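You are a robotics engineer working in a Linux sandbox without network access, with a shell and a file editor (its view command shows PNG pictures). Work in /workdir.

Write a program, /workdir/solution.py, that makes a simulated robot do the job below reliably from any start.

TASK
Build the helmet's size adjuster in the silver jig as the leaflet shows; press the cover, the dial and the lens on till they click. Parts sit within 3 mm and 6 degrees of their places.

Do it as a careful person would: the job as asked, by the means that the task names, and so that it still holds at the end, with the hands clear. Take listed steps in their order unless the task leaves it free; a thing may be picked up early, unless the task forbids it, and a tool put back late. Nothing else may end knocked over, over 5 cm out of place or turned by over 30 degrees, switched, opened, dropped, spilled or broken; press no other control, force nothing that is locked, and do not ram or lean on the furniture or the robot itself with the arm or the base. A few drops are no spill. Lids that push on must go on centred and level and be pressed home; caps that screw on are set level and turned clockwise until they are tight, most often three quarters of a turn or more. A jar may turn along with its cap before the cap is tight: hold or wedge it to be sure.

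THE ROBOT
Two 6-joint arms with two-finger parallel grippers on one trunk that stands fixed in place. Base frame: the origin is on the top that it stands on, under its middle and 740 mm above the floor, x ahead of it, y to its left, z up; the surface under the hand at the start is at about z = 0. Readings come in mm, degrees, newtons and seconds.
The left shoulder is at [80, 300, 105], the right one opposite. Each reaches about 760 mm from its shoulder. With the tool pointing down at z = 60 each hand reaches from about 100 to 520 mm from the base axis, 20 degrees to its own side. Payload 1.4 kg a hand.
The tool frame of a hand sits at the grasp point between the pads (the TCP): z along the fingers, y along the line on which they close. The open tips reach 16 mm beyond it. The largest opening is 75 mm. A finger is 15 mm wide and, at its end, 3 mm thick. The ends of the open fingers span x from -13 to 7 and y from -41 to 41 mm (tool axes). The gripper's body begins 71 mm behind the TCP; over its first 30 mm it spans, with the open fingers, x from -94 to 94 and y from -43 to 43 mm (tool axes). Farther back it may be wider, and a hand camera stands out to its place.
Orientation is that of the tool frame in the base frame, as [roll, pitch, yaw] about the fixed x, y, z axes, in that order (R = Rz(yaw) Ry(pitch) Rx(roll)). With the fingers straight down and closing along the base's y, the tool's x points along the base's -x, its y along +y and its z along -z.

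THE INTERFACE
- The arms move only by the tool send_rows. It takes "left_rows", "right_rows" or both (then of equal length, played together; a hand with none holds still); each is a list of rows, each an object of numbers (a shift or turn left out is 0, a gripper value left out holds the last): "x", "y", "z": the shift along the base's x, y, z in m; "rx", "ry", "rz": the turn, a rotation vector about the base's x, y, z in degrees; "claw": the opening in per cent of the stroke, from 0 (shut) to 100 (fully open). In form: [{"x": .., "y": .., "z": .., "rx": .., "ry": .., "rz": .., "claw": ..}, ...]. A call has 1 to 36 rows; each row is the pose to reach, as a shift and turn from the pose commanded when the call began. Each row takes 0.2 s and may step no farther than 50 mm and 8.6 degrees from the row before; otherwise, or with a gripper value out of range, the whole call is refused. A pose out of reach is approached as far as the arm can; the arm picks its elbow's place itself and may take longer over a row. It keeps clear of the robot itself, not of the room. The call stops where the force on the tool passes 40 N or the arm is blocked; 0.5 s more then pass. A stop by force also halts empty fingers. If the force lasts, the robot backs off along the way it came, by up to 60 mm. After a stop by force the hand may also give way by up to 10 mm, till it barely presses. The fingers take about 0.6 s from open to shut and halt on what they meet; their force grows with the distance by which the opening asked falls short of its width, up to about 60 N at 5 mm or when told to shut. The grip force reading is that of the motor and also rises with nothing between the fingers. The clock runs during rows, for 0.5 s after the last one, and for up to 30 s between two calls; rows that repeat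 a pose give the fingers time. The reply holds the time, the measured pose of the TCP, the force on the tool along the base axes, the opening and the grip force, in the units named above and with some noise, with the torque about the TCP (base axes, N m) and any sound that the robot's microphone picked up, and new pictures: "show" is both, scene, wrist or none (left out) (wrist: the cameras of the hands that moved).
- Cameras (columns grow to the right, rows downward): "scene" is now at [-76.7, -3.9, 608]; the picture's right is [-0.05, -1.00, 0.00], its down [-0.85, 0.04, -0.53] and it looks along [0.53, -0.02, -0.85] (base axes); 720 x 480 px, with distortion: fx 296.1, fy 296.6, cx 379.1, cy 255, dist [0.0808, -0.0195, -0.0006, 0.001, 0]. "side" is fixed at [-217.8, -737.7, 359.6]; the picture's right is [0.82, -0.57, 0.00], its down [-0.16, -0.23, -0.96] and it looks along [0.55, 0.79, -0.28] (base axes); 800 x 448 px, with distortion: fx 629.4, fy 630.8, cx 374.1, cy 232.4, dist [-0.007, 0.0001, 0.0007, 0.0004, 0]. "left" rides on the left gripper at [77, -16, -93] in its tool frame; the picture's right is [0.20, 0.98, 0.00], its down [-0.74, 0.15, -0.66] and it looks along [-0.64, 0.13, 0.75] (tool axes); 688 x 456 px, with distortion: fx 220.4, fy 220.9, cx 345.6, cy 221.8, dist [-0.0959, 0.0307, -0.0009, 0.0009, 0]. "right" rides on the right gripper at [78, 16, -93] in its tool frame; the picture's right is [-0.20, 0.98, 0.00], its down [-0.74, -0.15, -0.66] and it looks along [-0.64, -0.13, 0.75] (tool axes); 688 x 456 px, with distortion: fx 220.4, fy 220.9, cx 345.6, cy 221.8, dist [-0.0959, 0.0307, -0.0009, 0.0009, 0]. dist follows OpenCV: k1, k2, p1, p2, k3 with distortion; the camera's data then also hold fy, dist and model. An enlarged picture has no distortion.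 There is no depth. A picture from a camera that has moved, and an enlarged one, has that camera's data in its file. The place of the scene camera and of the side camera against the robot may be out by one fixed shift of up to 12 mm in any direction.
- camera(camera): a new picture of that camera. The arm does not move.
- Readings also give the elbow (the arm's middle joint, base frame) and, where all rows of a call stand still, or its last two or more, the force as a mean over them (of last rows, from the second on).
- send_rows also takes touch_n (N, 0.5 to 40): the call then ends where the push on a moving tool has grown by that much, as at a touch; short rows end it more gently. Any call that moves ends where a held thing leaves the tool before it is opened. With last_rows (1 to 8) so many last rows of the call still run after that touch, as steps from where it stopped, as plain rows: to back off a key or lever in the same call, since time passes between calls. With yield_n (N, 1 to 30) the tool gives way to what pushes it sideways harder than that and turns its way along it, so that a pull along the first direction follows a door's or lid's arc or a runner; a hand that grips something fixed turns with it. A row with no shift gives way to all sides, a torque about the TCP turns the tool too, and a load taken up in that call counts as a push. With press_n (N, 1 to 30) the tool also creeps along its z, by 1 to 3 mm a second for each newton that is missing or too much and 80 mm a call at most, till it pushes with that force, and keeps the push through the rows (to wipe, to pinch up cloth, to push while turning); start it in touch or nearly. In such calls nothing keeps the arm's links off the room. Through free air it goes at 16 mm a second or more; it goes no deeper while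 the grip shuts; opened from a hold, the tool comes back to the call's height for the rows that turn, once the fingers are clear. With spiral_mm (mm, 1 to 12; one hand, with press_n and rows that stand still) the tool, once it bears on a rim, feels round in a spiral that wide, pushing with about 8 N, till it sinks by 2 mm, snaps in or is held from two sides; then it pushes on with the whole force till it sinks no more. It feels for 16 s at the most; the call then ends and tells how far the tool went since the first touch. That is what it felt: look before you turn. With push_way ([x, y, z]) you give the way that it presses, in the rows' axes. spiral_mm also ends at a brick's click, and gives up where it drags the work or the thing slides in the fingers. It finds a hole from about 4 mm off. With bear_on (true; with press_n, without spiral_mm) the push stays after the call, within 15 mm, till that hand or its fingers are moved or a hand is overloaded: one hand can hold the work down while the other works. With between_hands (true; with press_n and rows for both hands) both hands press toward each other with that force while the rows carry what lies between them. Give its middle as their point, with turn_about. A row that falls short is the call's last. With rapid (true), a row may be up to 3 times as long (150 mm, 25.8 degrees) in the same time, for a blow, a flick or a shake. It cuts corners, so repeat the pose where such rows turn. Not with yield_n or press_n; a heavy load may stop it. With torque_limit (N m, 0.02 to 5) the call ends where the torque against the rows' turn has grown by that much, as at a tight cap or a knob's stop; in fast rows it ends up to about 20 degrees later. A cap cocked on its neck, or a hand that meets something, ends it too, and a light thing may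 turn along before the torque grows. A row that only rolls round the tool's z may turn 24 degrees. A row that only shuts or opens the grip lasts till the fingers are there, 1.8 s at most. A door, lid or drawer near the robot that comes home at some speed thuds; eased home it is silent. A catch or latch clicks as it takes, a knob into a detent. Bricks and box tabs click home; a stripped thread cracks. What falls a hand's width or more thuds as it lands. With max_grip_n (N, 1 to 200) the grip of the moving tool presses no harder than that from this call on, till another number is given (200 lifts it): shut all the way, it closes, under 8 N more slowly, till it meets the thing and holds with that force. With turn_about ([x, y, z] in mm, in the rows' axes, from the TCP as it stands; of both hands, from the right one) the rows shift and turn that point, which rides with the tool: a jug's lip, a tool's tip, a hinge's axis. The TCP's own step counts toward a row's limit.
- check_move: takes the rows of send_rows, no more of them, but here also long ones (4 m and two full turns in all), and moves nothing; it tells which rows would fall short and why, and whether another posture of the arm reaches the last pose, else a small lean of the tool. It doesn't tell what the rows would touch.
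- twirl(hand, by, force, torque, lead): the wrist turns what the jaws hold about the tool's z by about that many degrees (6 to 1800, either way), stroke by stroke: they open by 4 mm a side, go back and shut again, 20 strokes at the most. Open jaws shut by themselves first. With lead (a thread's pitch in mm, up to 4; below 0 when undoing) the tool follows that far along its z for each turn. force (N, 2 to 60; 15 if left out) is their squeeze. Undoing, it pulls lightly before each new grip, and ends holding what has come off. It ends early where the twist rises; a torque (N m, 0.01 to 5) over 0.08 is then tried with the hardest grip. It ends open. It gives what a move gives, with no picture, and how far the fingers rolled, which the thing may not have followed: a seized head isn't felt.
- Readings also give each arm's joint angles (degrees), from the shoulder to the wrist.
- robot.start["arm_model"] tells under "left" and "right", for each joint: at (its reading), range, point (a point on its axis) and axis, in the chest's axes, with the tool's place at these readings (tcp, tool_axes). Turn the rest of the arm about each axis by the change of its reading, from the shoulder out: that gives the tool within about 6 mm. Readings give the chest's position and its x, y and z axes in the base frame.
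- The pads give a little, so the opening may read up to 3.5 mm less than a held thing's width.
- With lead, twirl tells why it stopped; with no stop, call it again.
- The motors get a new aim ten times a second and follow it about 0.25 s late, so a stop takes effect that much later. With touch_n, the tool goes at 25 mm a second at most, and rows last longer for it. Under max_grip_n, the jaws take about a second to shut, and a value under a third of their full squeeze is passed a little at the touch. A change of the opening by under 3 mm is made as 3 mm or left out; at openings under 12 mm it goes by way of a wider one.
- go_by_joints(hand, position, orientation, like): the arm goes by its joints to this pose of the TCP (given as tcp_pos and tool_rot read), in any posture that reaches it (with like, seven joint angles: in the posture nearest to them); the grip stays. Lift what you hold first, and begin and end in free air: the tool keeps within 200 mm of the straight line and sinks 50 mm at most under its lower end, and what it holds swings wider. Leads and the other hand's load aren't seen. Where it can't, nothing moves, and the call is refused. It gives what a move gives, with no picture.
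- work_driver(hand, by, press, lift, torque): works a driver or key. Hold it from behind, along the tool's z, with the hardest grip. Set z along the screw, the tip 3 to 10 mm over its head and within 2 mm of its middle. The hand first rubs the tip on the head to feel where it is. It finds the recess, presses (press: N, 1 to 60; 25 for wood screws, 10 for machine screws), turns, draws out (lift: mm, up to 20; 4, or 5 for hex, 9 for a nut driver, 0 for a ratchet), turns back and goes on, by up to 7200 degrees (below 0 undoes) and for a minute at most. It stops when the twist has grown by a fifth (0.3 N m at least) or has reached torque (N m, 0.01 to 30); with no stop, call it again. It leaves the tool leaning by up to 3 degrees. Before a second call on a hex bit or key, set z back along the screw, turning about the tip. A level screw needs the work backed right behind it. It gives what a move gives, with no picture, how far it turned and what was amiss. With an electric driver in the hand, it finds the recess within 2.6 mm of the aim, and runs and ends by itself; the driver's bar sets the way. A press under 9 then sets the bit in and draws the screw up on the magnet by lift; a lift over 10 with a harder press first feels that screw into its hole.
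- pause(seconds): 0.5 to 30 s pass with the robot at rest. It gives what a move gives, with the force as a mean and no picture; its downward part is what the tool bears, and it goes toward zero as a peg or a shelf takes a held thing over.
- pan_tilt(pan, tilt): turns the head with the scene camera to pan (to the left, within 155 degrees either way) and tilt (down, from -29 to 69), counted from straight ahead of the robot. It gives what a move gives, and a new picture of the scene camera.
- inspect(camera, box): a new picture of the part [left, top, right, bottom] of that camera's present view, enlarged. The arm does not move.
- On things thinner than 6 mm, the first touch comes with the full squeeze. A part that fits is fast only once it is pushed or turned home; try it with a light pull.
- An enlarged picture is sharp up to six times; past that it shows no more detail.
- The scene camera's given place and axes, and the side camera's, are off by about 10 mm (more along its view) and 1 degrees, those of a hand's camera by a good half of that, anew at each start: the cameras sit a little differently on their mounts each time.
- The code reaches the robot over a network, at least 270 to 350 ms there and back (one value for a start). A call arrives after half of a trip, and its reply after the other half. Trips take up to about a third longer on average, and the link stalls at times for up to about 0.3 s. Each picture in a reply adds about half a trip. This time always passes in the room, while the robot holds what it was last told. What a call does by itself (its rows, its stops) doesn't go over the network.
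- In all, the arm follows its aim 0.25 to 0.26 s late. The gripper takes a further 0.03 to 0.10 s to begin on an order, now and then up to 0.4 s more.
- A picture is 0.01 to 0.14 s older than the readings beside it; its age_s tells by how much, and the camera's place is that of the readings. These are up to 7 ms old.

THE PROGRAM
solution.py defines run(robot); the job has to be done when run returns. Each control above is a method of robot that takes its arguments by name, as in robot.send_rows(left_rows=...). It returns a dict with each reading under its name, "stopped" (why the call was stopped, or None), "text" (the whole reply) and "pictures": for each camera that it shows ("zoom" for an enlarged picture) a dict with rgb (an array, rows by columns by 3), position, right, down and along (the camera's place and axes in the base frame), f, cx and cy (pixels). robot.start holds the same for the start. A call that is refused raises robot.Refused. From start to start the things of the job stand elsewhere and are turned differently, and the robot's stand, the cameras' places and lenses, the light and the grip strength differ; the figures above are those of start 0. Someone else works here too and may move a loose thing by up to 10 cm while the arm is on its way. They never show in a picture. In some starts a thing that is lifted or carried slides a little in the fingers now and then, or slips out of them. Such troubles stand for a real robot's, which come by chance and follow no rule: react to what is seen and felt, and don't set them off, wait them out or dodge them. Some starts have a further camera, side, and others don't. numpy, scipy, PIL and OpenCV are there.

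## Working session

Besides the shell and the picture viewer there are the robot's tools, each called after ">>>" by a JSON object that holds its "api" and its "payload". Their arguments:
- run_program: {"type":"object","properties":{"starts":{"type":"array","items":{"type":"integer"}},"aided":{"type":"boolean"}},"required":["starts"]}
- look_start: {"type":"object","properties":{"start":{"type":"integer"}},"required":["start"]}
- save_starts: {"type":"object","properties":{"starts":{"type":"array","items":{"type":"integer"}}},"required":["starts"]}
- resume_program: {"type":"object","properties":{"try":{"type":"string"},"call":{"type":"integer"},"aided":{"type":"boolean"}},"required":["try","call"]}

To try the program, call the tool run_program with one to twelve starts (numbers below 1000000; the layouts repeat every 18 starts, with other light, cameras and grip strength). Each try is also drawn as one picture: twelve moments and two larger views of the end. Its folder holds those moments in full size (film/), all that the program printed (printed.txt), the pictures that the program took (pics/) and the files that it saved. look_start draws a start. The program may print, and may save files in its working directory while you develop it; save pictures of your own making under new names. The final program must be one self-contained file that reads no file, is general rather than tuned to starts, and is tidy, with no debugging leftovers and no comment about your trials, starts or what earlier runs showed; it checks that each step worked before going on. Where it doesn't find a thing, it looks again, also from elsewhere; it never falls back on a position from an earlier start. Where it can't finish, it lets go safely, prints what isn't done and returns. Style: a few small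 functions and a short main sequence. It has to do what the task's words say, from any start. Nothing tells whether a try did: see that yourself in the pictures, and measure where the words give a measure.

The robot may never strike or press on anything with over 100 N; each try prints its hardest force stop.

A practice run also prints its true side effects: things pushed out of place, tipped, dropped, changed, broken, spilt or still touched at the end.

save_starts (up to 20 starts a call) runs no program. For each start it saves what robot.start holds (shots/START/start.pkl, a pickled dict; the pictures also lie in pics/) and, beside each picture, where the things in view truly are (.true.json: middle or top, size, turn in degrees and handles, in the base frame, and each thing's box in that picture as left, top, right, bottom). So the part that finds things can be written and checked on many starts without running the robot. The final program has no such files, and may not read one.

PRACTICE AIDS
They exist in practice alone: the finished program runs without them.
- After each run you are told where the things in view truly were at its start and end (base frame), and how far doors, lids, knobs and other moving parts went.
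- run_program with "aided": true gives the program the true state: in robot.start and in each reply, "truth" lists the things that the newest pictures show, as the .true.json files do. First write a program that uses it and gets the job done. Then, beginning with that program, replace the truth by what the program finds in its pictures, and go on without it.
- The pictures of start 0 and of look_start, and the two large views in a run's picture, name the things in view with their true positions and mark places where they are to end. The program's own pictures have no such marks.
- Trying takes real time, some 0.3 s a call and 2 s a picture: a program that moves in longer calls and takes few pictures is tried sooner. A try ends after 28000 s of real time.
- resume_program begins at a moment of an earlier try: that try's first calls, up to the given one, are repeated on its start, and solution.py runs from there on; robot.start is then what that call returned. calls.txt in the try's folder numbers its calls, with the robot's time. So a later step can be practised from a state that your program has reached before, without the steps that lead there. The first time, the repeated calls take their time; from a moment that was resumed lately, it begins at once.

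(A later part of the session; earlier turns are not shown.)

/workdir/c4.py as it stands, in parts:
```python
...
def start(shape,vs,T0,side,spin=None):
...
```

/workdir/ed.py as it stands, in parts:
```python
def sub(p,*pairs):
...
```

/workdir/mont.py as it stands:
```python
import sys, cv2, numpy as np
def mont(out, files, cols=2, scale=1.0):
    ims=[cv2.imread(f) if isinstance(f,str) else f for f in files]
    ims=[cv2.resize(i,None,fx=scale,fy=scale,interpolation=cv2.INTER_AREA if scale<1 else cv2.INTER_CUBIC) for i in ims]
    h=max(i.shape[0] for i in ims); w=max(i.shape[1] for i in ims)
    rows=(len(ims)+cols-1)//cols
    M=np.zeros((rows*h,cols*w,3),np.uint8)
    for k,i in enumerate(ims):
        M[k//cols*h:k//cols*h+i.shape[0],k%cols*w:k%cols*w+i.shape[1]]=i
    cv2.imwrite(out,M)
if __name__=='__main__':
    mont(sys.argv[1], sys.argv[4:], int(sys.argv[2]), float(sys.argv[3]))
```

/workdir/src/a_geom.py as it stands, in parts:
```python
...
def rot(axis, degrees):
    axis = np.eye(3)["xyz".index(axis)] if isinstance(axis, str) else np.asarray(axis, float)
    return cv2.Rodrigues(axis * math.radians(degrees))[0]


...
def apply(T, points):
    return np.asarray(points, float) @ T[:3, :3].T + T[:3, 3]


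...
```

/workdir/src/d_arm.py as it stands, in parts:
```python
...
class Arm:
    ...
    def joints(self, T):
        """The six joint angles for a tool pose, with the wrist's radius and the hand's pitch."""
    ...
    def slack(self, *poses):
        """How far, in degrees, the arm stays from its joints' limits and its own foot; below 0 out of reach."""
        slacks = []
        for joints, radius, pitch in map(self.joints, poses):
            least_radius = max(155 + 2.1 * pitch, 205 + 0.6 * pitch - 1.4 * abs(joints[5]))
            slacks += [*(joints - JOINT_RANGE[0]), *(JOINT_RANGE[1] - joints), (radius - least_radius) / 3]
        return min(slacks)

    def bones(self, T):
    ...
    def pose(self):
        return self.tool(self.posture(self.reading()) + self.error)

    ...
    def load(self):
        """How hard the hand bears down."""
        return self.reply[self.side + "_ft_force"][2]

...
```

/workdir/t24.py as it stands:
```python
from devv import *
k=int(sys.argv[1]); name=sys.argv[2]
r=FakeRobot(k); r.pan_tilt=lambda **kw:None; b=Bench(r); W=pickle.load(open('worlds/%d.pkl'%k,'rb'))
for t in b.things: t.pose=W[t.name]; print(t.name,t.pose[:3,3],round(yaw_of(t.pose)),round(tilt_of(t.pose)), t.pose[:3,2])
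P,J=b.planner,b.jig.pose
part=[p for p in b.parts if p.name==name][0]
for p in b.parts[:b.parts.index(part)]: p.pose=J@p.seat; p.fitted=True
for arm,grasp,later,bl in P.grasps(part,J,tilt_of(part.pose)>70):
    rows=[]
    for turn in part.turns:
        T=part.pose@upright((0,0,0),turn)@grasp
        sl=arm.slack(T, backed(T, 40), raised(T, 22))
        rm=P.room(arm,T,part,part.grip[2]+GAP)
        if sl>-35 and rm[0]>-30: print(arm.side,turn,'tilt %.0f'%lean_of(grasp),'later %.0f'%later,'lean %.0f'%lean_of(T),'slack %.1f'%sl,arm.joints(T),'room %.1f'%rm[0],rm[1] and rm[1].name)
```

View /workdir/v/a.png

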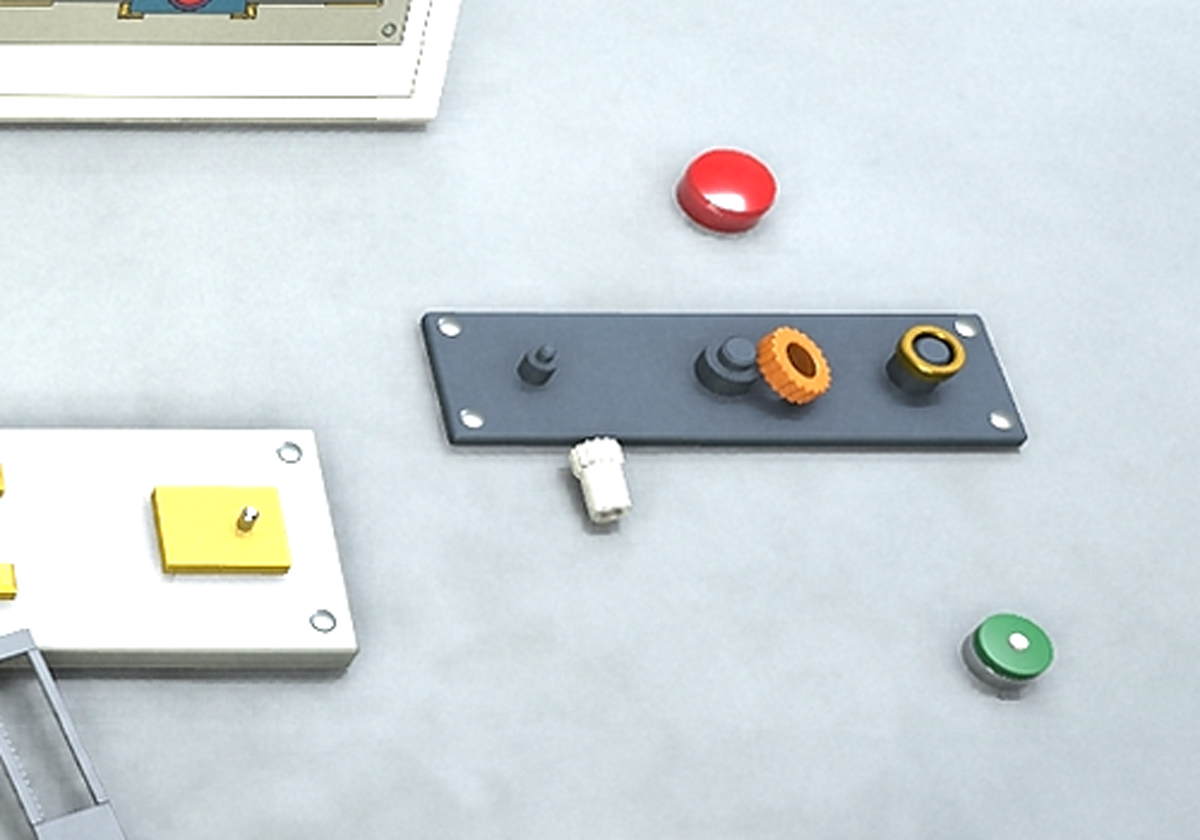

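View /workdir/v/b.png

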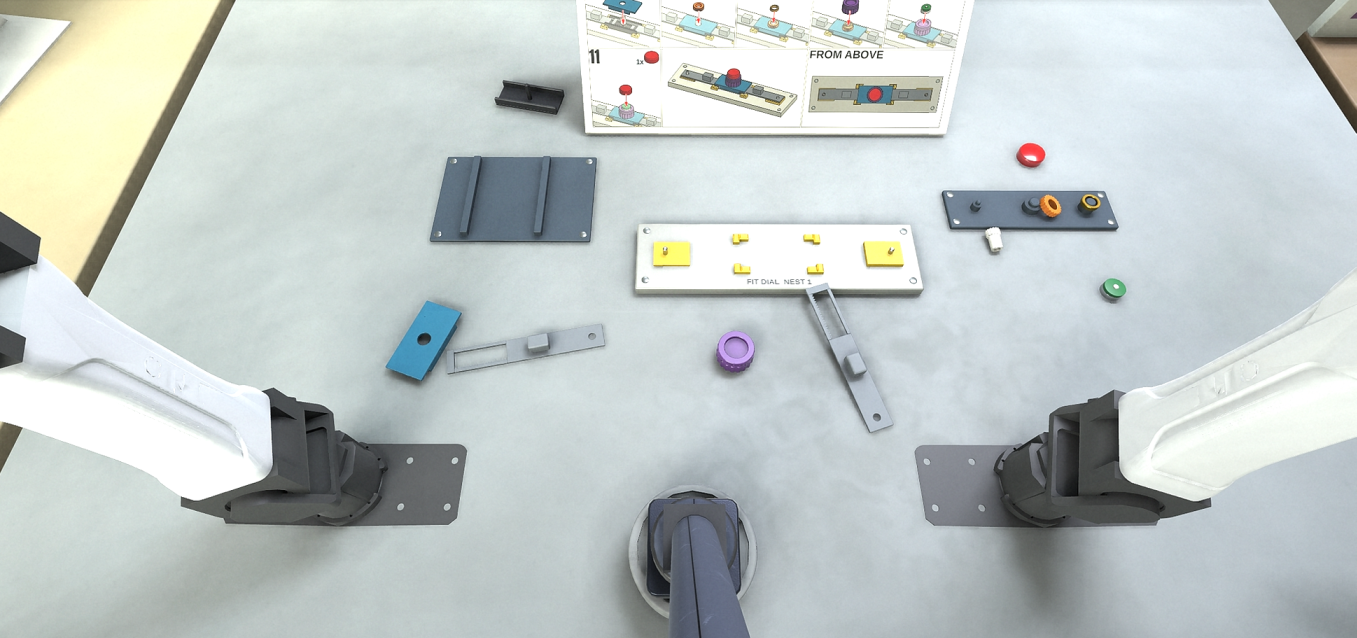

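```bash
cd /workdir && cat ed.py && python - <<'E'
from ed import sub
sub('src/d_arm.py',
("""        for joints, radius, pitch in map(self.joints, poses):
            least_radius = max(155 + 2.1 * pitch, 205 + 0.6 * pitch - 1.4 * abs(joints[5]))
""","""        for joints, radius, pitch in map(self.joints, poses):
            lean, roll = joints[4] * np.sign(joints[5]), abs(joints[5])
            least_radius = max(145 + 1.5 * pitch + 0.5 * lean + 0.35 * max(0, 70 - roll),
                               207 + 0.6 * pitch - 1.4 * roll)
"""))
E
python - <<'E'
from devv import *
W=pickle.load(open('worlds/11.pkl','rb'))
T=W['pinion']
if T[0,2]>0:
    c=apply(T,(0,0,11.6)); R=rot('z',180)@T[:3,:3]; W['pinion']=pose(R,c-R@(0,0,11.6)+(4,0,0))
pickle.dump(W,open('worlds/11.pkl','wb'))
E
(python t7.py 11 17 4 0 1 2 3 5 6 > /tmp/a.txt &  python t7.py 7 8 9 10 12 13 14 15 16 > /tmp/b.txt; wait; cat /tmp/a.txt /tmp/b.txt)
```

```text
def sub(p,*pairs):
    s=open(p).read()
    for a,b in pairs:
        if isinstance(a,tuple):
            i=s.index(a[0]); j=s.index(a[1],i) if a[1] else len(s); s=s[:i]+b+s[j:]
        else:
            assert s.count(a)==1,(p,a,s.count(a)); s=s.replace(a,b)
    open(p,'w').write(s)
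11 hou:l c137 l16 r-11>l16 | ban:l c18 l5 r4 | ban:r c16 l8 r9>l8 | the pinion is out of reach minroom 23 1s
17 hou:r c6 l0 r7 | pin:r c8 l0 r7 ->(250,-120 l0) | ban:l c7 l2 r11 | ban:l c62 l22 r9 ->(190,60 l16) | ban:r c5 l0 r9 | pin:r c3 l0 r14 | cov:l c18 l8 r6>l8 | rin:r c12 l23 r5 | spa:r c13 l0 r3 | dia:l c9 l0 r10 | boa:r c4 l0 r8 | len:r c6 l0 r5 minroom 22 7s
4 hou:l c5 l0 r6 | ban:l c5 l6 r7 | ban:l c7 l4 r11 | pin:l c3 l1 r5 | cov:l c147 l24 r-8 ->(340,120 l24) | cov:l c4 l0 r6 | rin:r c3 l4 r5 | spa:r c13 l2 r3 | dia:l c2 l0 r11 | boa:r c3 l0 r8 | len:r c3 l0 r4 minroom 18 5s
0 hou:l c24 l0 r2 | ban:l c5 l1 r10 | ban:r c39 l53 r6>l16 | pin:l c14 l0 r13 | cov:l c67 l24 r4 ->(220,0 l24) | cov:r c5 l0 r6 | rin:r c6 l2 r5 | spa:r c18 l3 r2 | dia:r c5 l0 r7 | boa:r c7 l0 r8 | len:r c16 l8 r5>l8 minroom 22 8s
1 hou:l c18 l8 r6>l8 | ban:l c33 l1 r7 ->(190,30 l0) | ban:l c4 l0 r9 | ban:l c16 l7 r10>l8 | pin:r c6 l0 r10 | cov:l c66 l24 r6 ->(220,60 l24) | cov:l c4 l0 r6 | rin:r c8 l3 r5 | spa:r c13 l3 r3 | dia:r c8 l0 r10 | boa:r c7 l0 r8 | len:r c8 l0 r4 minroom 24 8s
2 hou:l c7 l0 r6 | ban:l c33 l0 r8 ->(280,330 l0) | ban:l c6 l0 r9 | ban:l c39 l17 r6 ->(190,30 l0) | ban:r c7 l0 r9 | pin:r c13 l0 r13 | cov:l c4 l0 r6 | rin:r c12 l4 r4 | spa:r c18 l2 r3 | dia:l c3 l0 r11 | boa:l c6 l0 r8 | len:l c10 l0 r5 minroom 23 8s
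3 pin:l c5 l0 r11 ->(250,120 l0) | hou:l c17 l8 r6>l8 | ban:l c6 l1 r10 | ban:l c6 l1 r10 | pin:l c2 l0 r14 | cov:l c6 l1 r6 | rin:r c14 l5 r4 | spa:r c18 l0 r3 | dia:r c9 l0 r10 | boa:l c6 l0 r7 | len:r c15 l0 r5 minroom 24 4s
5 hou:l c11 l0 r7 | ban:l c19 l9 r13>l8 | ban:l c10 l1 r11 | pin:l c7 l0 r13 | cov:l c3 l1 r7 | rin:r c24 l7 r7>l16 | spa:r c13 l3 r4 | dia:r c9 l0 r10 | boa:r c13 l0 r8 | len:r c12 l0 r4 minroom 23 3s
6 hou:l c15 l8 r4>l8 | ban:l c12 l15 r10 | ban:l c9 l12 r8 | pin:l c4 l0 r13 | cov:l c22 l8 r5>l8 | rin:r c15 l4 r4 | spa:r c22 l0 r3 | dia:l c6 l0 r9 | boa:l c2 l0 r8 | len:l c4 l0 r5 minroom 22 3s
7 pin:l c4 l0 r8 ->(250,120 l0) | hou:l c4 l0 r6 | ban:l c5 l3 r12 | ban:l c17 l5 r13 | pin:l c2 l0 r14 | cov:l c6 l0 r5 | rin:r c14 l4 r4 | spa:r c19 l4 r3 | dia:l c65 l24 r5 ->(220,0 l24) | dia:l c4 l0 r10 | boa:r c15 l0 r8 | len:l c7 l0 r4 minroom 23 12s
8 hou:r c5 l0 r6 | ban:l c16 l4 r14>l8 | ban:l c28 l19 r15>l16 | pin:r c5 l0 r13 | cov:r c9 l0 r6 | rin:r c6 l3 r5 | spa:r c8 l1 r4 | dia:r c3 l0 r10 | boa:r c7 l0 r8 | len:r c4 l0 r4 minroom 22 3s
9 hou:l c18 l0 r6 | ban:l c49 l3 r10 ->(250,150 l8) | ban:l c6 l0 r9 | ban:l c45 l5 r14 ->(190,90 l8) | ban:r c6 l0 r9 | pin:r c4 l0 r13 | cov:r c5 l0 r6 | rin:r c5 l2 r4 | spa:r c13 l0 r3 | dia:r c4 l0 r10 | boa:r c5 l0 r7 | len:r c4 l0 r4 minroom 22 8s
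10 hou:l c5 l0 r6 | ban:l c35 l14 r5 ->(340,60 l0) | ban:l c4 l0 r9 | ban:l c6 l1 r9 | pin:r c4 l1 r13 | cov:r c35 l16 r3>l16 | rin:r c3 l2 r5 | spa:r c12 l2 r3 | dia:r c4 l0 r10 | boa:r c5 l0 r8 | len:r c4 l0 r4 minroom 24 5s
12 hou:l c15 l0 r3 | ban:r c19 l6 r14>l8 | ban:l c16 l7 r12>l8 | pin:r c6 l0 r14 | cov:l c62 l15 r5 ->(280,210 l16) | cov:l c4 l0 r6 | rin:r c6 l0 r4 | spa:r c16 l0 r3 | dia:r c5 l0 r10 | boa:r c5 l0 r8 | len:r c8 l0 r4 minroom 22 6s
13 hou:l c8 l0 r6 | ban:l c63 l24 r7 ->(160,120 l24) | ban:r c6 l0 r9 | ban:l c32 l3 r5 ->(160,120 l0) | ban:r c6 l0 r9 | pin:r c1 l0 r13 | cov:r c4 l0 r6 | rin:r c1 l2 r4 | spa:r c8 l2 r3 | dia:r c1 l0 r9 | boa:r c3 l0 r8 | len:r c2 l0 r4 minroom 22 8s
14 hou:r c5 l0 r6 | ban:r c8 l6 r14 | ban:l c33 l5 r10 ->(250,60 l0) | ban:r c5 l0 r9 | pin:r c6 l0 r13 | cov:r c27 l16 r5>l16 | rin:r c4 l3 r4 | spa:r c9 l2 r3 | dia:r c2 l0 r10 | boa:r c3 l0 r8 | len:r c5 l0 r4 minroom 23 6s
15 hou:l c7 l0 r6 | ban:r c66 l27 r10 ->(130,-90 l24) | ban:l c6 l0 r9 | ban:r c6 l4 r15 | pin:r c7 l0 r14 | cov:l c5 l0 r6 | rin:r c7 l3 r4 | spa:r c12 l2 r3 | dia:r c5 l0 r10 | boa:r c8 l0 r8 | len:l c12 l0 r5 minroom 23 5s
16 hou:r c86 l40 r6 ->(190,60 l38) | hou:l c4 l0 r6 | ban:l c8 l8 r17 | ban:l c9 l2 r10 | pin:r c23 l8 r9>l8 | cov:l c4 l1 r5 | rin:r c14 l0 r3 | spa:r c8 l2 r4 | dia:r c5 l0 r10 | boa:r c5 l0 r7 | len:r c6 l0 r4 minroom 22 5s
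```

```bash
cd /workdir && python t24.py 11 pinion | tail -n +9 | grep -v "^left"; python t24.py 11 housing | tail -n +16;  python t24.py 4 cover
```

```text
pinion [ 324.18 -324.16    7.22] -9 96 [-0.98  0.19 -0.1 ]
cover [195.74 256.7   -0.62] 160 0 [0.   0.01 1.  ]
ratchet ring [ 352.17 -385.63   10.98] 3 24 [-0.04 -0.4   0.92]
spacer [ 356.04 -430.68   12.75] 0 0 [ 0.01 -0.    1.  ]
dial [183.35 -42.93   0.02] 0 0 [-0. -0.  1.]
lamp board [ 254.95 -429.13   -0.18] 0 0 [ 0. -0.  1.]
lens [ 431.52 -391.44   -0.88] 1 0 [-0.  0.  1.]
right 150 tilt 52 later 82 lean 52 slack -9.2 (array([-31.55, -23.6 , 162.25,   2.52,  37.43,  -2.53]), np.float64(167.6650414036928), np.float64(-38.832863353465264)) room -23.9 None
right 165 tilt 52 later 82 lean 46 slack -16.6 (array([-17.51, -32.  , 162.37,   6.26,  16.32,  -4.8 ]), np.float64(156.47396257439652), np.float64(-43.3725284439509)) room -12.5 None
right 180 tilt 52 later 82 lean 44 slack -12.9 (array([ -1.32, -32.71, 161.09,   8.5 ,  -6.61,  -7.3 ]), np.float64(157.2664569945179), np.float64(-43.120935426519296)) room -1.1 None
right 195 tilt 52 later 82 lean 46 slack -4.0 (array([ 13.4 , -25.91, 158.47,   9.75, -27.94, -10.4 ]), np.float64(170.98888021351084), np.float64(-37.697802470520685)) room -12.2 None
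right 210 tilt 52 later 82 lean 52 slack 7.7 (array([ 24.39, -14.02, 154.26,  12.21, -45.51, -14.67]), np.float64(193.16842632702208), np.float64(-27.553187192131517)) room -23.6 None
left 180 tilt 8 later 12 lean 8 slack 5.2 (array([-15.67,  48.86,  58.07,  72.45,  -7.91, -86.4 ]), np.float64(471.4397130319879), np.float64(-0.6205312880031213)) room -24.9 leaflet
left 0 tilt 8 later 38 lean 8 slack 5.2 (array([-5.09, 50.53, 57.83, 72.49, -7.88, 82.92]), np.float64(474.09552305954156), np.float64(0.8499902452334215)) room -24.9 leaflet
left 180 tilt 16 later 20 lean 16 slack 4.4 (array([-12.49,  48.71,  58.  ,  73.06, -15.93, -89.6 ]), np.float64(470.53471347978495), np.float64(-0.23450372611286516)) room -10.6 leaflet
left 0 tilt 16 later 46 lean 16 slack 3.7 (array([ -2.28,  52.65,  56.37,  73.64, -15.71,  79.79]), np.float64(477.5746010473579), np.float64(2.6645772886885792)) room -10.6 leaflet
left 180 tilt 24 later 54 lean 24 slack 2.4 (array([ -9.32,  49.46,  57.15,  74.5 , -23.91, -93.04]), np.float64(471.082696314591), np.float64(1.1080489449868578)) room 5.0 leaflet
left 0 tilt 24 later 54 lean 24 slack 1.0 (array([  0.28,  55.59,  54.12,  75.61, -23.37,  76.5 ]), np.float64(481.8047195893204), np.float64(5.312903268135638)) room 5.0 leaflet
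left 180 tilt 32 later 62 lean 32 slack -0.9 (array([ -6.25,  51.16,  55.43,  76.92, -31.76, -96.88]), np.float64(473.00192145396466), np.float64(3.5087680321438897)) room 6.4 None
left 180 tilt 40 later 70 lean 40 slack -6.1 (array([  -3.36,   53.92,   52.59,   80.62,  -39.39, -101.34]), np.float64(476.09552667917274), np.float64(7.130484089774782)) room 6.4 None
right 180 tilt 8 later 9 lean 8 slack -31.8 (array([  46.16,   72.61,   20.94,   93.15,   -4.27, -148.52]), np.float64(655.3568812475543), np.float64(6.690915272253162)) room -24.9 leaflet
right 0 tilt 8 later 10 lean 8 slack -10.6 (array([49.76, 74.95, 20.94, 91.06, -3.84, 27.9 ]), np.float64(730.9333350373424), np.float64(6.943920985741839)) room -24.9 leaflet
right 180 tilt 16 later 17 lean 16 slack -33.9 (array([  47.32,   73.24,   20.94,   99.57,   -8.13, -150.42]), np.float64(677.7358893243853), np.float64(13.745966185849642)) room -10.6 leaflet
right 0 tilt 16 later 18 lean 16 slack -12.6 (array([50.6 , 76.31, 20.94, 96.94, -7.34, 26.37]), np.float64(751.8484141694338), np.float64(14.178170416628488)) room -10.6 leaflet
right 0 tilt 24 later 54 lean 24 slack -18.3 (array([ 51.34,  77.87,  20.94, 102.8 , -10.55,  24.51]), np.float64(771.3139937318076), np.float64(21.601937145315894)) room 5.0 leaflet
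robot [0. 0. 0.] 0 0 [0. 0. 1.]
leaflet [452.46 -55.52  -2.54] -95 1 [0.02 0.   1.  ]
jig [240.43  10.18   0.  ] -90 0 [0. 0. 1.]
rail tray [319.51 288.88  -1.34] -90 1 [0.01 0.   1.  ]
peg tray [ 304.07 -269.1     0.29] -90 0 [-0.01 -0.    1.  ]
housing [ 35.55 147.2    0.96] 32 0 [ 0. -0.  1.]
left band [395.62 311.86   6.1 ] -1 6 [0.07 0.07 1.  ]
right band [231.34 350.98   8.34] 165 4 [-0.07  0.02  1.  ]
pinion [188.49  59.68   0.06] 0 1 [0.01 0.   1.  ]
cover [159.61 224.46  -1.1 ] 172 0 [0.   0.01 1.  ]
ratchet ring [ 304.27 -269.38   13.88] -1 4 [0.06 0.   1.  ]
spacer [ 305.78 -329.96   12.45] 1 2 [-0.02 -0.03  1.  ]
dial [107.23  60.66   0.76] 0 0 [-0.  0.  1.]
lamp board [ 236.58 -193.39   -0.15] 0 0 [ 0. -0.  1.]
lens [ 376.59 -350.37   -1.01] 1 0 [-0.  0.  1.]
left 180 tilt 16 later 46 lean 16 slack 5.5 (array([-24.43,  -1.19, 136.21,  60.34,  -4.92,  15.74]), np.float64(210.60393330209124), np.float64(15.359936813286085)) room -23.1 robot
left 180 tilt 24 later 54 lean 24 slack 9.9 (array([-22.93,   7.61, 131.47,  64.21,  -6.45,  13.54]), np.float64(231.59486754566453), np.float64(23.280153855925622)) room -8.0 robot
right 0 tilt 16 later 18 lean 16 slack -10.6 (array([78.37, 69.32, 20.94, 91.25, 16.04, 93.82]), np.float64(535.7970481603303), np.float64(1.5038671305556117)) room -23.1 robot
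right 180 tilt 16 later 46 lean 16 slack -10.6 (array([ 69.5 ,  72.23,  20.94,  90.86,  15.61, -76.97]), np.float64(547.5664950764648), np.float64(4.019559593518332)) room -23.1 robot
right 0 tilt 24 later 54 lean 24 slack -10.6 (array([75.6 , 69.7 , 20.94, 92.68, 23.89, 97.04]), np.float64(538.0709593798807), np.float64(3.3128707324510747)) room -8.0 robot
right 180 tilt 24 later 54 lean 24 slack -10.6 (array([ 67.29,  73.86,  20.94,  92.12,  23.15, -73.93]), np.float64(552.599108555076), np.float64(6.921862579171023)) room -8.0 robot
right 0 tilt 32 later 62 lean 32 slack -12.1 (array([ 72.94,  70.52,  20.94,  94.65,  31.58, 100.7 ]), np.float64(541.4505829391234), np.float64(6.103341300839795)) room 5.1 None
right 0 tilt 40 later 70 lean 40 slack -15.1 (array([ 70.43,  71.79,  20.94,  97.32,  39.04, 105.02]), np.float64(545.723930121794), np.float64(10.04322002948938)) room -1.5 rail tray
```

```bash
cd /workdir && python - <<'E'
import pickle
s=pickle.load(open('shots/11/start.pkl','rb'))
for j in s['arm_model']['right']['joints'] if 'joints' in s['arm_model']['right'] else [s['arm_model']['right']]: print(j)
E
cat src/b_vision.py
```

```text
{'at': [0.44, 26.59, 0.0, 73.86, 81.04, 89.6, 0.35], 'range': [[-148.0, 173.0], [-88.0, 118.0], [0.0, 0.0], [2.0, 175.0], [-88.0, 88.0], [2.0, 178.0], [-118.0, 118.0]], 'point': [[60.0, -300.0, -40.9], [80.0, -299.8, 0.0], [80.0, -299.8, 0.0], [198.2, -298.9, 236.1], [450.0, -297.0, 250.7], [487.5, -296.7, 175.7], [447.1, -296.8, 141.5]], 'axis': [[0.0, 0.0, 1.0], [-0.0077, 1.0, 0.0], [0.0, 0.0, 0.0], [-0.0077, 1.0, 0.0], [-0.0077, 1.0, 0.0], [-0.9996, -0.0076, 0.0259], [-0.026, 0.0067, -0.9996]], 'slides': [False, False, False, False, False, False, False], 'tcp': [399.7, -296.0, 11.6], 'tool_axes': [[-0.9997, -0.0015, 0.0259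], [-0.0013, 1.0, 0.0067], [-0.026, 0.0067, -0.9996]]}


# ---------------------------------------------------------------- shapes and their fit to pictures

MAP_BORDER = 100
LEVEL = (np.eye(3),)


class Shape:
    """The sharp edges of a thing, and the convex solids that it is made of."""

    def __init__(self, spacing=1.0):
        self.spacing = spacing
        self.points, self.tangents = np.zeros((0, 3)), np.zeros((0, 3))
        self.limbs, self.solids = [], []

    def add(self, points, tangents):
        self.points = np.vstack([self.points, points])
        self.tangents = np.vstack([self.tangents, np.broadcast_to(tangents, points.shape)])

    def line(self, *corners):
        for a, b in zip(np.array(corners[:-1], float), np.array(corners[1:], float)):
            n = max(1, int(norm(b - a) / self.spacing + 0.37))
            self.add(a + np.outer((np.arange(n) + 1) / (n + 1), b - a), unit(b - a))

    def loop(self, corners):
        self.line(*corners, corners[0])

    def circle(self, r, z, x=0.0, y=0.0):
        a = np.linspace(0, 2 * np.pi, 8 * int(r / self.spacing + 1.37), endpoint=False)
        self.add(np.c_[x + r * np.cos(a), y + r * np.sin(a), z + 0 * a], np.c_[-np.sin(a), np.cos(a), 0 * a])

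    def teeth(self, count, root, tip, levels):
        a, r = np.linspace(0, 2 * np.pi, 2 * count, endpoint=False), np.tile([root, tip], count)
        for z in levels:
            self.loop(list(np.c_[r * np.cos(a), r * np.sin(a), z + 0 * a]))

    def solid(self, corners):
        corners = np.array(corners, float)
        faces = np.unique(ConvexHull(corners).equations.round(5), axis=0)
        self.solids.append((faces[:, :3], -faces[:, 3], corners))

    def stack(self, *loops, edges=True):
        """A convex solid through level outlines, given from the bottom up."""
        self.solid(np.vstack(loops))
        if edges:
            for corners in loops:
                self.loop(corners)
            for column in zip(*loops):
                self.line(*column)

    def drum(self, r, bottom, top, x=0.0, y=0.0, limb=True):
        """An upright cylinder; its outline depends on the viewpoint."""
        a = np.linspace(0, 2 * np.pi, 20, endpoint=False)
        self.solid(np.vstack([np.c_[x + r * np.cos(a), y + r * np.sin(a), z + 0 * a] for z in (bottom, top)]))
        if limb:
            self.limbs.append((x, y, r, bottom, top))

    def beam(self, a, b, r):
        ball = r * unit(np.array(list(itertools.product((-1.0, 0, 1), repeat=3))))
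        self.solid(np.r_[a + ball, b + ball])

    def pin(self, r, bottom, top, x=0.0, chamfer=1.25):
        self.drum(r, bottom, top - chamfer, x)
        self.circle(r, top - chamfer, x)
        self.circle(r - chamfer, top, x)

    def bored_top(self, r, bore, z, chamfer):
        """The edges of a ring-shaped top face with both rims chamfered."""
        for radius, level in (r, z - chamfer), (r - chamfer, z), (bore + chamfer, z), (bore, z - chamfer):
            self.circle(radius, level)

    def outline(self, eye):
        """Points and tangents of all edges, for an eye given in the shape's own frame."""
        points, tangents = [self.points], [self.tangents]
        for x, y, r, bottom, top in self.limbs:
            spread = math.acos(min(1.0, r / math.hypot(eye[0] - x, eye[1] - y)))
            z = np.linspace(bottom, top, int((top - bottom) / self.spacing + 2.37))[1:-1]
            for a in math.atan2(eye[1] - y, eye[0] - x) + np.array([-spread, spread]):
                points.append(np.c_[x + r * math.cos(a) + 0 * z, y + r * math.sin(a) + 0 * z, z])
                tangents.append(np.tile([0.0, 0.0, 1.0], (len(z), 1)))
        return np.vstack(points), np.vstack(tangents)

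    def hides(self, points, eye, grow):
        hidden = np.zeros(len(points), bool)
        for normals, offsets, _ in self.solids:
            along = (eye - points) @ normals.T
            t = (offsets + grow - points @ normals.T) / np.where(np.abs(along) < 1e-9, 1e-9, along)
            enter = np.where(along < -1e-9, t, 0).max(axis=1)
            hidden |= np.maximum(enter, 0) < np.where(along > -1e-9, t, 1).min(axis=1)
        return hidden

    def distance(self, points):
        """About how far points lie outside the shape (below 0 inside)."""
        return np.min([(points @ normals.T - offsets).max(axis=-1) for normals, offsets, _ in self.solids], axis=0)

    def join(self, other, T):
        """Take in another shape, which stands upright at T."""
        self.add(apply(T, other.points), other.tangents @ T[:3, :3].T)
        self.limbs += [(*apply(T, (x, y, 0))[:2], r, bottom + T[2, 3], top + T[2, 3])
                       for x, y, r, bottom, top in other.limbs]
        for _, _, corners in other.solids:
            self.solid(apply(T, corners))
        return self

    def corners(self):
        return np.vstack([corners for _, _, corners in self.solids])


def rect(x0, x1, y0, y1, z, inset=0.0):
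    (x0, x1), (y0, y1) = sorted((x0, x1)), sorted((y0, y1))
    return [(x0 + inset, y0 + inset, z), (x1 - inset, y0 + inset, z),
            (x1 - inset, y1 - inset, z), (x0 + inset, y1 - inset, z)]


class View:
    """An undistorted picture, its camera's pose, and the (shape, pose, margin) of what may hide things in it."""

    def __init__(self, picture, T, screens=()):
        self.rgb, self.T, self.screens = picture["rgb"], T, list(screens)
        self.f, self.centre = picture["f"], np.array([picture["cx"], picture["cy"]])
        mix = np.array([[1 / 3, 1, 0.5], [1 / 3, -1, 0.5], [1 / 3, 0, -1]], np.float32)
        self.image = cv2.GaussianBlur(13 * np.float32(self.rgb) ** 0.6 @ mix, (0, 0), 0.8)
        self.size = np.array(self.rgb.shape[1::-1])
        self.grain = float(np.median(np.linalg.norm(self.image[::4, 2::4] - self.image[::4, :-2:4], axis=2))) / 2

    def project(self, points):
        c = apply(inv(self.T), points)
        return c[:, :2] / np.maximum(c[:, 2:], 1.0) * self.f + self.centre, c

    def rays(self, pixels):
        flat = (np.atleast_2d(pixels) - self.centre) / self.f
        return unit(np.c_[flat, np.ones(len(flat))] @ self.T[:3, :3].T)

    def on_level(self, pixels, z):
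        rays = self.rays(pixels)
        return self.T[:3, 3] + rays * np.abs((z - self.T[2, 3]) / (rays[:, 2:] + 1e-9))

    def contains(self, pixels, border=3):
        return ((pixels >= border) & (pixels < self.size - border)).all(axis=1)

    def visible(self, shape, T, most=10000):
        """The edge points and tangents of a shape that show in the picture, in the shape's frame."""
        eye = self.T[:3, 3]
        points, tangents = shape.outline(apply(inv(T), eye))
        keep = np.flatnonzero(self.contains(self.project(apply(T, points))[0]))
        keep = keep[::len(keep) // most + 1]
        for other, place, grow in [(shape, T, -0.08)] + self.screens:
            to_other = inv(place)
            keep = keep[~other.hides(apply(to_other @ T, points[keep]), apply(to_other, eye), grow)]
        return points[keep], tangents[keep]

    def edge_frames(self, points, tangents):
        """Pixels and unit normals of edge points, and the pixels that each moves across its edge per mm."""
        pixels, c = self.project(points)
        along = unit(self.project(points + 0.1 * tangents)[0] - pixels)
        normals = np.c_[-along[:, 1], along[:, 0]]
        slope = np.c_[normals, -(normals * c[:, :2]).sum(axis=1) / c[:, 2]] * self.f / c[:, 2:]
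        return pixels, normals, slope @ self.T[:3, :3].T

    def edges_across(self, pixels, normals, reach):
        """Offsets and strengths (0 to 1) of the picture's edges along each normal."""
        steps = np.arange(-reach - 2, reach + 3, dtype=np.float32)
        along = np.c_[normals[:, 1], -normals[:, 0]]
        profile = 0
        for side in (-1.5, 0, 1.5):
            at = ((pixels + side * along)[:, None] + steps[:, None] * normals[:, None]).astype(np.float32)
            profile = profile + cv2.remap(self.image, at[..., 0], at[..., 1], cv2.INTER_LINEAR,
                                          borderMode=cv2.BORDER_REPLICATE) / 3
        slope = np.linalg.norm(profile[:, 2:] - profile[:, :-2], axis=2) / 2
        before, g, after = slope[:, :-2], slope[:, 1:-1], slope[:, 2:]
        offsets = steps[2:-2] + np.clip(0.5 * (before - after) / np.minimum(before + after - 2 * g, -1e-6), -0.5, 0.5)
        strength = g ** 2 / (g ** 2 + (0.6 + 2 * self.grain) ** 2)
        rival = cv2.dilate(g, np.ones((1, 11), np.uint8))
        return offsets, strength * np.sqrt(g / (rival + 1e-6)) * ((g >= before) & (g > after))

    def match(self, points, tangents, spread):
        """For each edge point: how far the picture's edge lies from it, how sure that is, and its slope."""
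        pixels, normals, slope = self.edge_frames(points, tangents)
        offsets, strength = self.edges_across(pixels, normals, int(2.5 * spread + 2))
        likely = strength * np.exp(-0.5 * (offsets / spread) ** 2)
        total = likely.sum(axis=1)
        return (likely * offsets).sum(axis=1) / (total + 1e-9), total / (total + 0.3), slope, likely.max(axis=1)

    def slide(self, shape, T, reach, rise=0.0):
        """T shifted across the view, by up to about reach mm and rise mm in height, to where most of its edges show;
        and the evidence for it."""
        points, tangents = self.visible(shape, T, 500)
        if len(points) < 10:
            return T, 0.0
        pixels, normals, _ = self.edge_frames(apply(T, points), tangents @ T[:3, :3].T)
        middle = apply(T, points.mean(axis=0))
        pixel, c = self.project(middle[None])
        r = min(int(reach * self.f / c[0, 2] / 2) + 1, MAP_BORDER)
        kinds = np.round(np.arctan2(normals[:, 1], normals[:, 0]) / np.pi * len(self.maps)).astype(int) % len(self.maps)
        distinct = np.unique((pixels // 4) @ (1e2, 1e6) + kinds, return_index=True)[1]
        sums = np.zeros((2, 2 * r + 1, 2 * r + 1), np.float32)
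        lengthwise = np.abs(tangents[distinct, 0]) > 0.7
        for group, k, (u, v) in zip(lengthwise, kinds[distinct], (pixels[distinct] / 2).astype(int) + MAP_BORDER - r):
            sums[int(group)] += self.maps[k, v:v + 2 * r + 1, u:u + 2 * r + 1]
        sums -= 0.08 * np.bincount(lengthwise, minlength=2)[:, None, None]
        votes = 2 * np.sqrt(sums.clip(0.1).prod(axis=0))
        v, u = np.unravel_index(votes.argmax(), votes.shape)
        step = 2 * np.array([u - r, v - r])
        level = middle[2] + np.clip(self.T[2, :2] @ step * c[0, 2] / self.f, -rise, rise)
        shift = self.on_level(pixel + step, level)[0] - middle
        return moved(T, shift), votes.max() * c[0, 2] / self.f

    def maps(self):
        maps = edge_maps(cv2.resize(self.image, None, fx=0.5, fy=0.5, interpolation=cv2.INTER_AREA), 1 + 2 * self.grain)
        return np.pad(maps, ((0, 0), (MAP_BORDER, MAP_BORDER), (MAP_BORDER, MAP_BORDER)))


def edge_maps(image, faint, kinds=12):
    """For each direction, how clearly an edge with that normal passes near each pixel (about 0 to 1)."""
    gx, gy = cv2.Sobel(image, -1, 1, 0, scale=1 / 8), cv2.Sobel(image, -1, 0, 1, scale=1 / 8)
    xx, yy, xy = (gx * gx).sum(axis=2), (gy * gy).sum(axis=2), (gx * gy).sum(axis=2)
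    power, angle = xx + yy, 0.5 * np.arctan2(2 * xy, xx - yy)
    strength = power / (power + faint ** 2 + 0.7 * cv2.blur(power, (7, 7)))
    maps = [cv2.dilate(strength * np.cos(angle - k * np.pi / kinds) ** 12, np.ones((2, 2), np.uint8))
            for k in range(kinds)]
    return np.array([m - 0.6 * cv2.blur(m, (15, 15)) for m in (cv2.GaussianBlur(m, (0, 0), 0.7) for m in maps)])


def fit(shape, views, T, doubt, spreads=(6, 4, 3, 2, 1.5, 1, 1), prior=None):
    """Fit a pose to the edges in the views. doubt: how far (mm, degrees) it may be from the prior, along and about
    its own axes. Returns the pose and the share of the visible edges that the pictures confirm."""
    prior = T if prior is None else prior
    axes = np.kron(np.eye(2), prior[:3, :3])
    stiffness = axes @ np.diag(1 / np.square(doubt, dtype=float)) @ axes.T
    share = 0.0
    for k, spread in enumerate(spreads):
        if k % 3 == 0:
            seen = [(view,) + view.visible(shape, T) for view in views]
            seen = [item for item in seen if len(item[1]) > 5]
            if not seen:
                return T, 0.0
        for _ in range(3):
            H, b, support = stiffness.copy(), stiffness @ gap(T, prior), []
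            for view, points, tangents in seen:
                arms = points @ T[:3, :3].T
                offsets, weights, slope, best = view.match(arms + T[:3, 3], tangents @ T[:3, :3].T, spread)
                J = np.c_[slope, np.radians(np.cross(arms, slope))]
                weights = weights * min(1.0, 200 / len(points)) / spread ** 2
                H += J.T @ (J * weights[:, None])
                b += J.T @ (weights * offsets)
                support.append(best)
            T = moved(T, np.linalg.solve(H, b))
            share = float(np.concatenate(support).mean())
    return T, share


def locate(shape, view, T, reach, doubt, turn=0.0, leans=LEVEL):
    """Like fit, but for a thing that may lie up to reach mm and turn degrees away from T, and lean in other ways."""
    sight, middle = T[:3, 3] - view.T[:3, 3], shape.points.mean(axis=0)
    turns = [lean @ rot("z", a) for lean in leans for a in spaced(turn, min(3, 200 / np.abs(shape.points).max()))]
    starts = [view.slide(shape, moved(T @ pose(R, middle - R @ middle), unit(sight) * depth), reach, 3 * doubt[2])
              for depth in spaced(3 * doubt[2], norm(sight) / 120 + 3) for R in turns]
    starts.sort(key=SECOND, reverse=True)
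    return max((fit(shape, [view], view.slide(shape, S, 2)[0], doubt) for S, _ in starts[:4]), key=SECOND)
```

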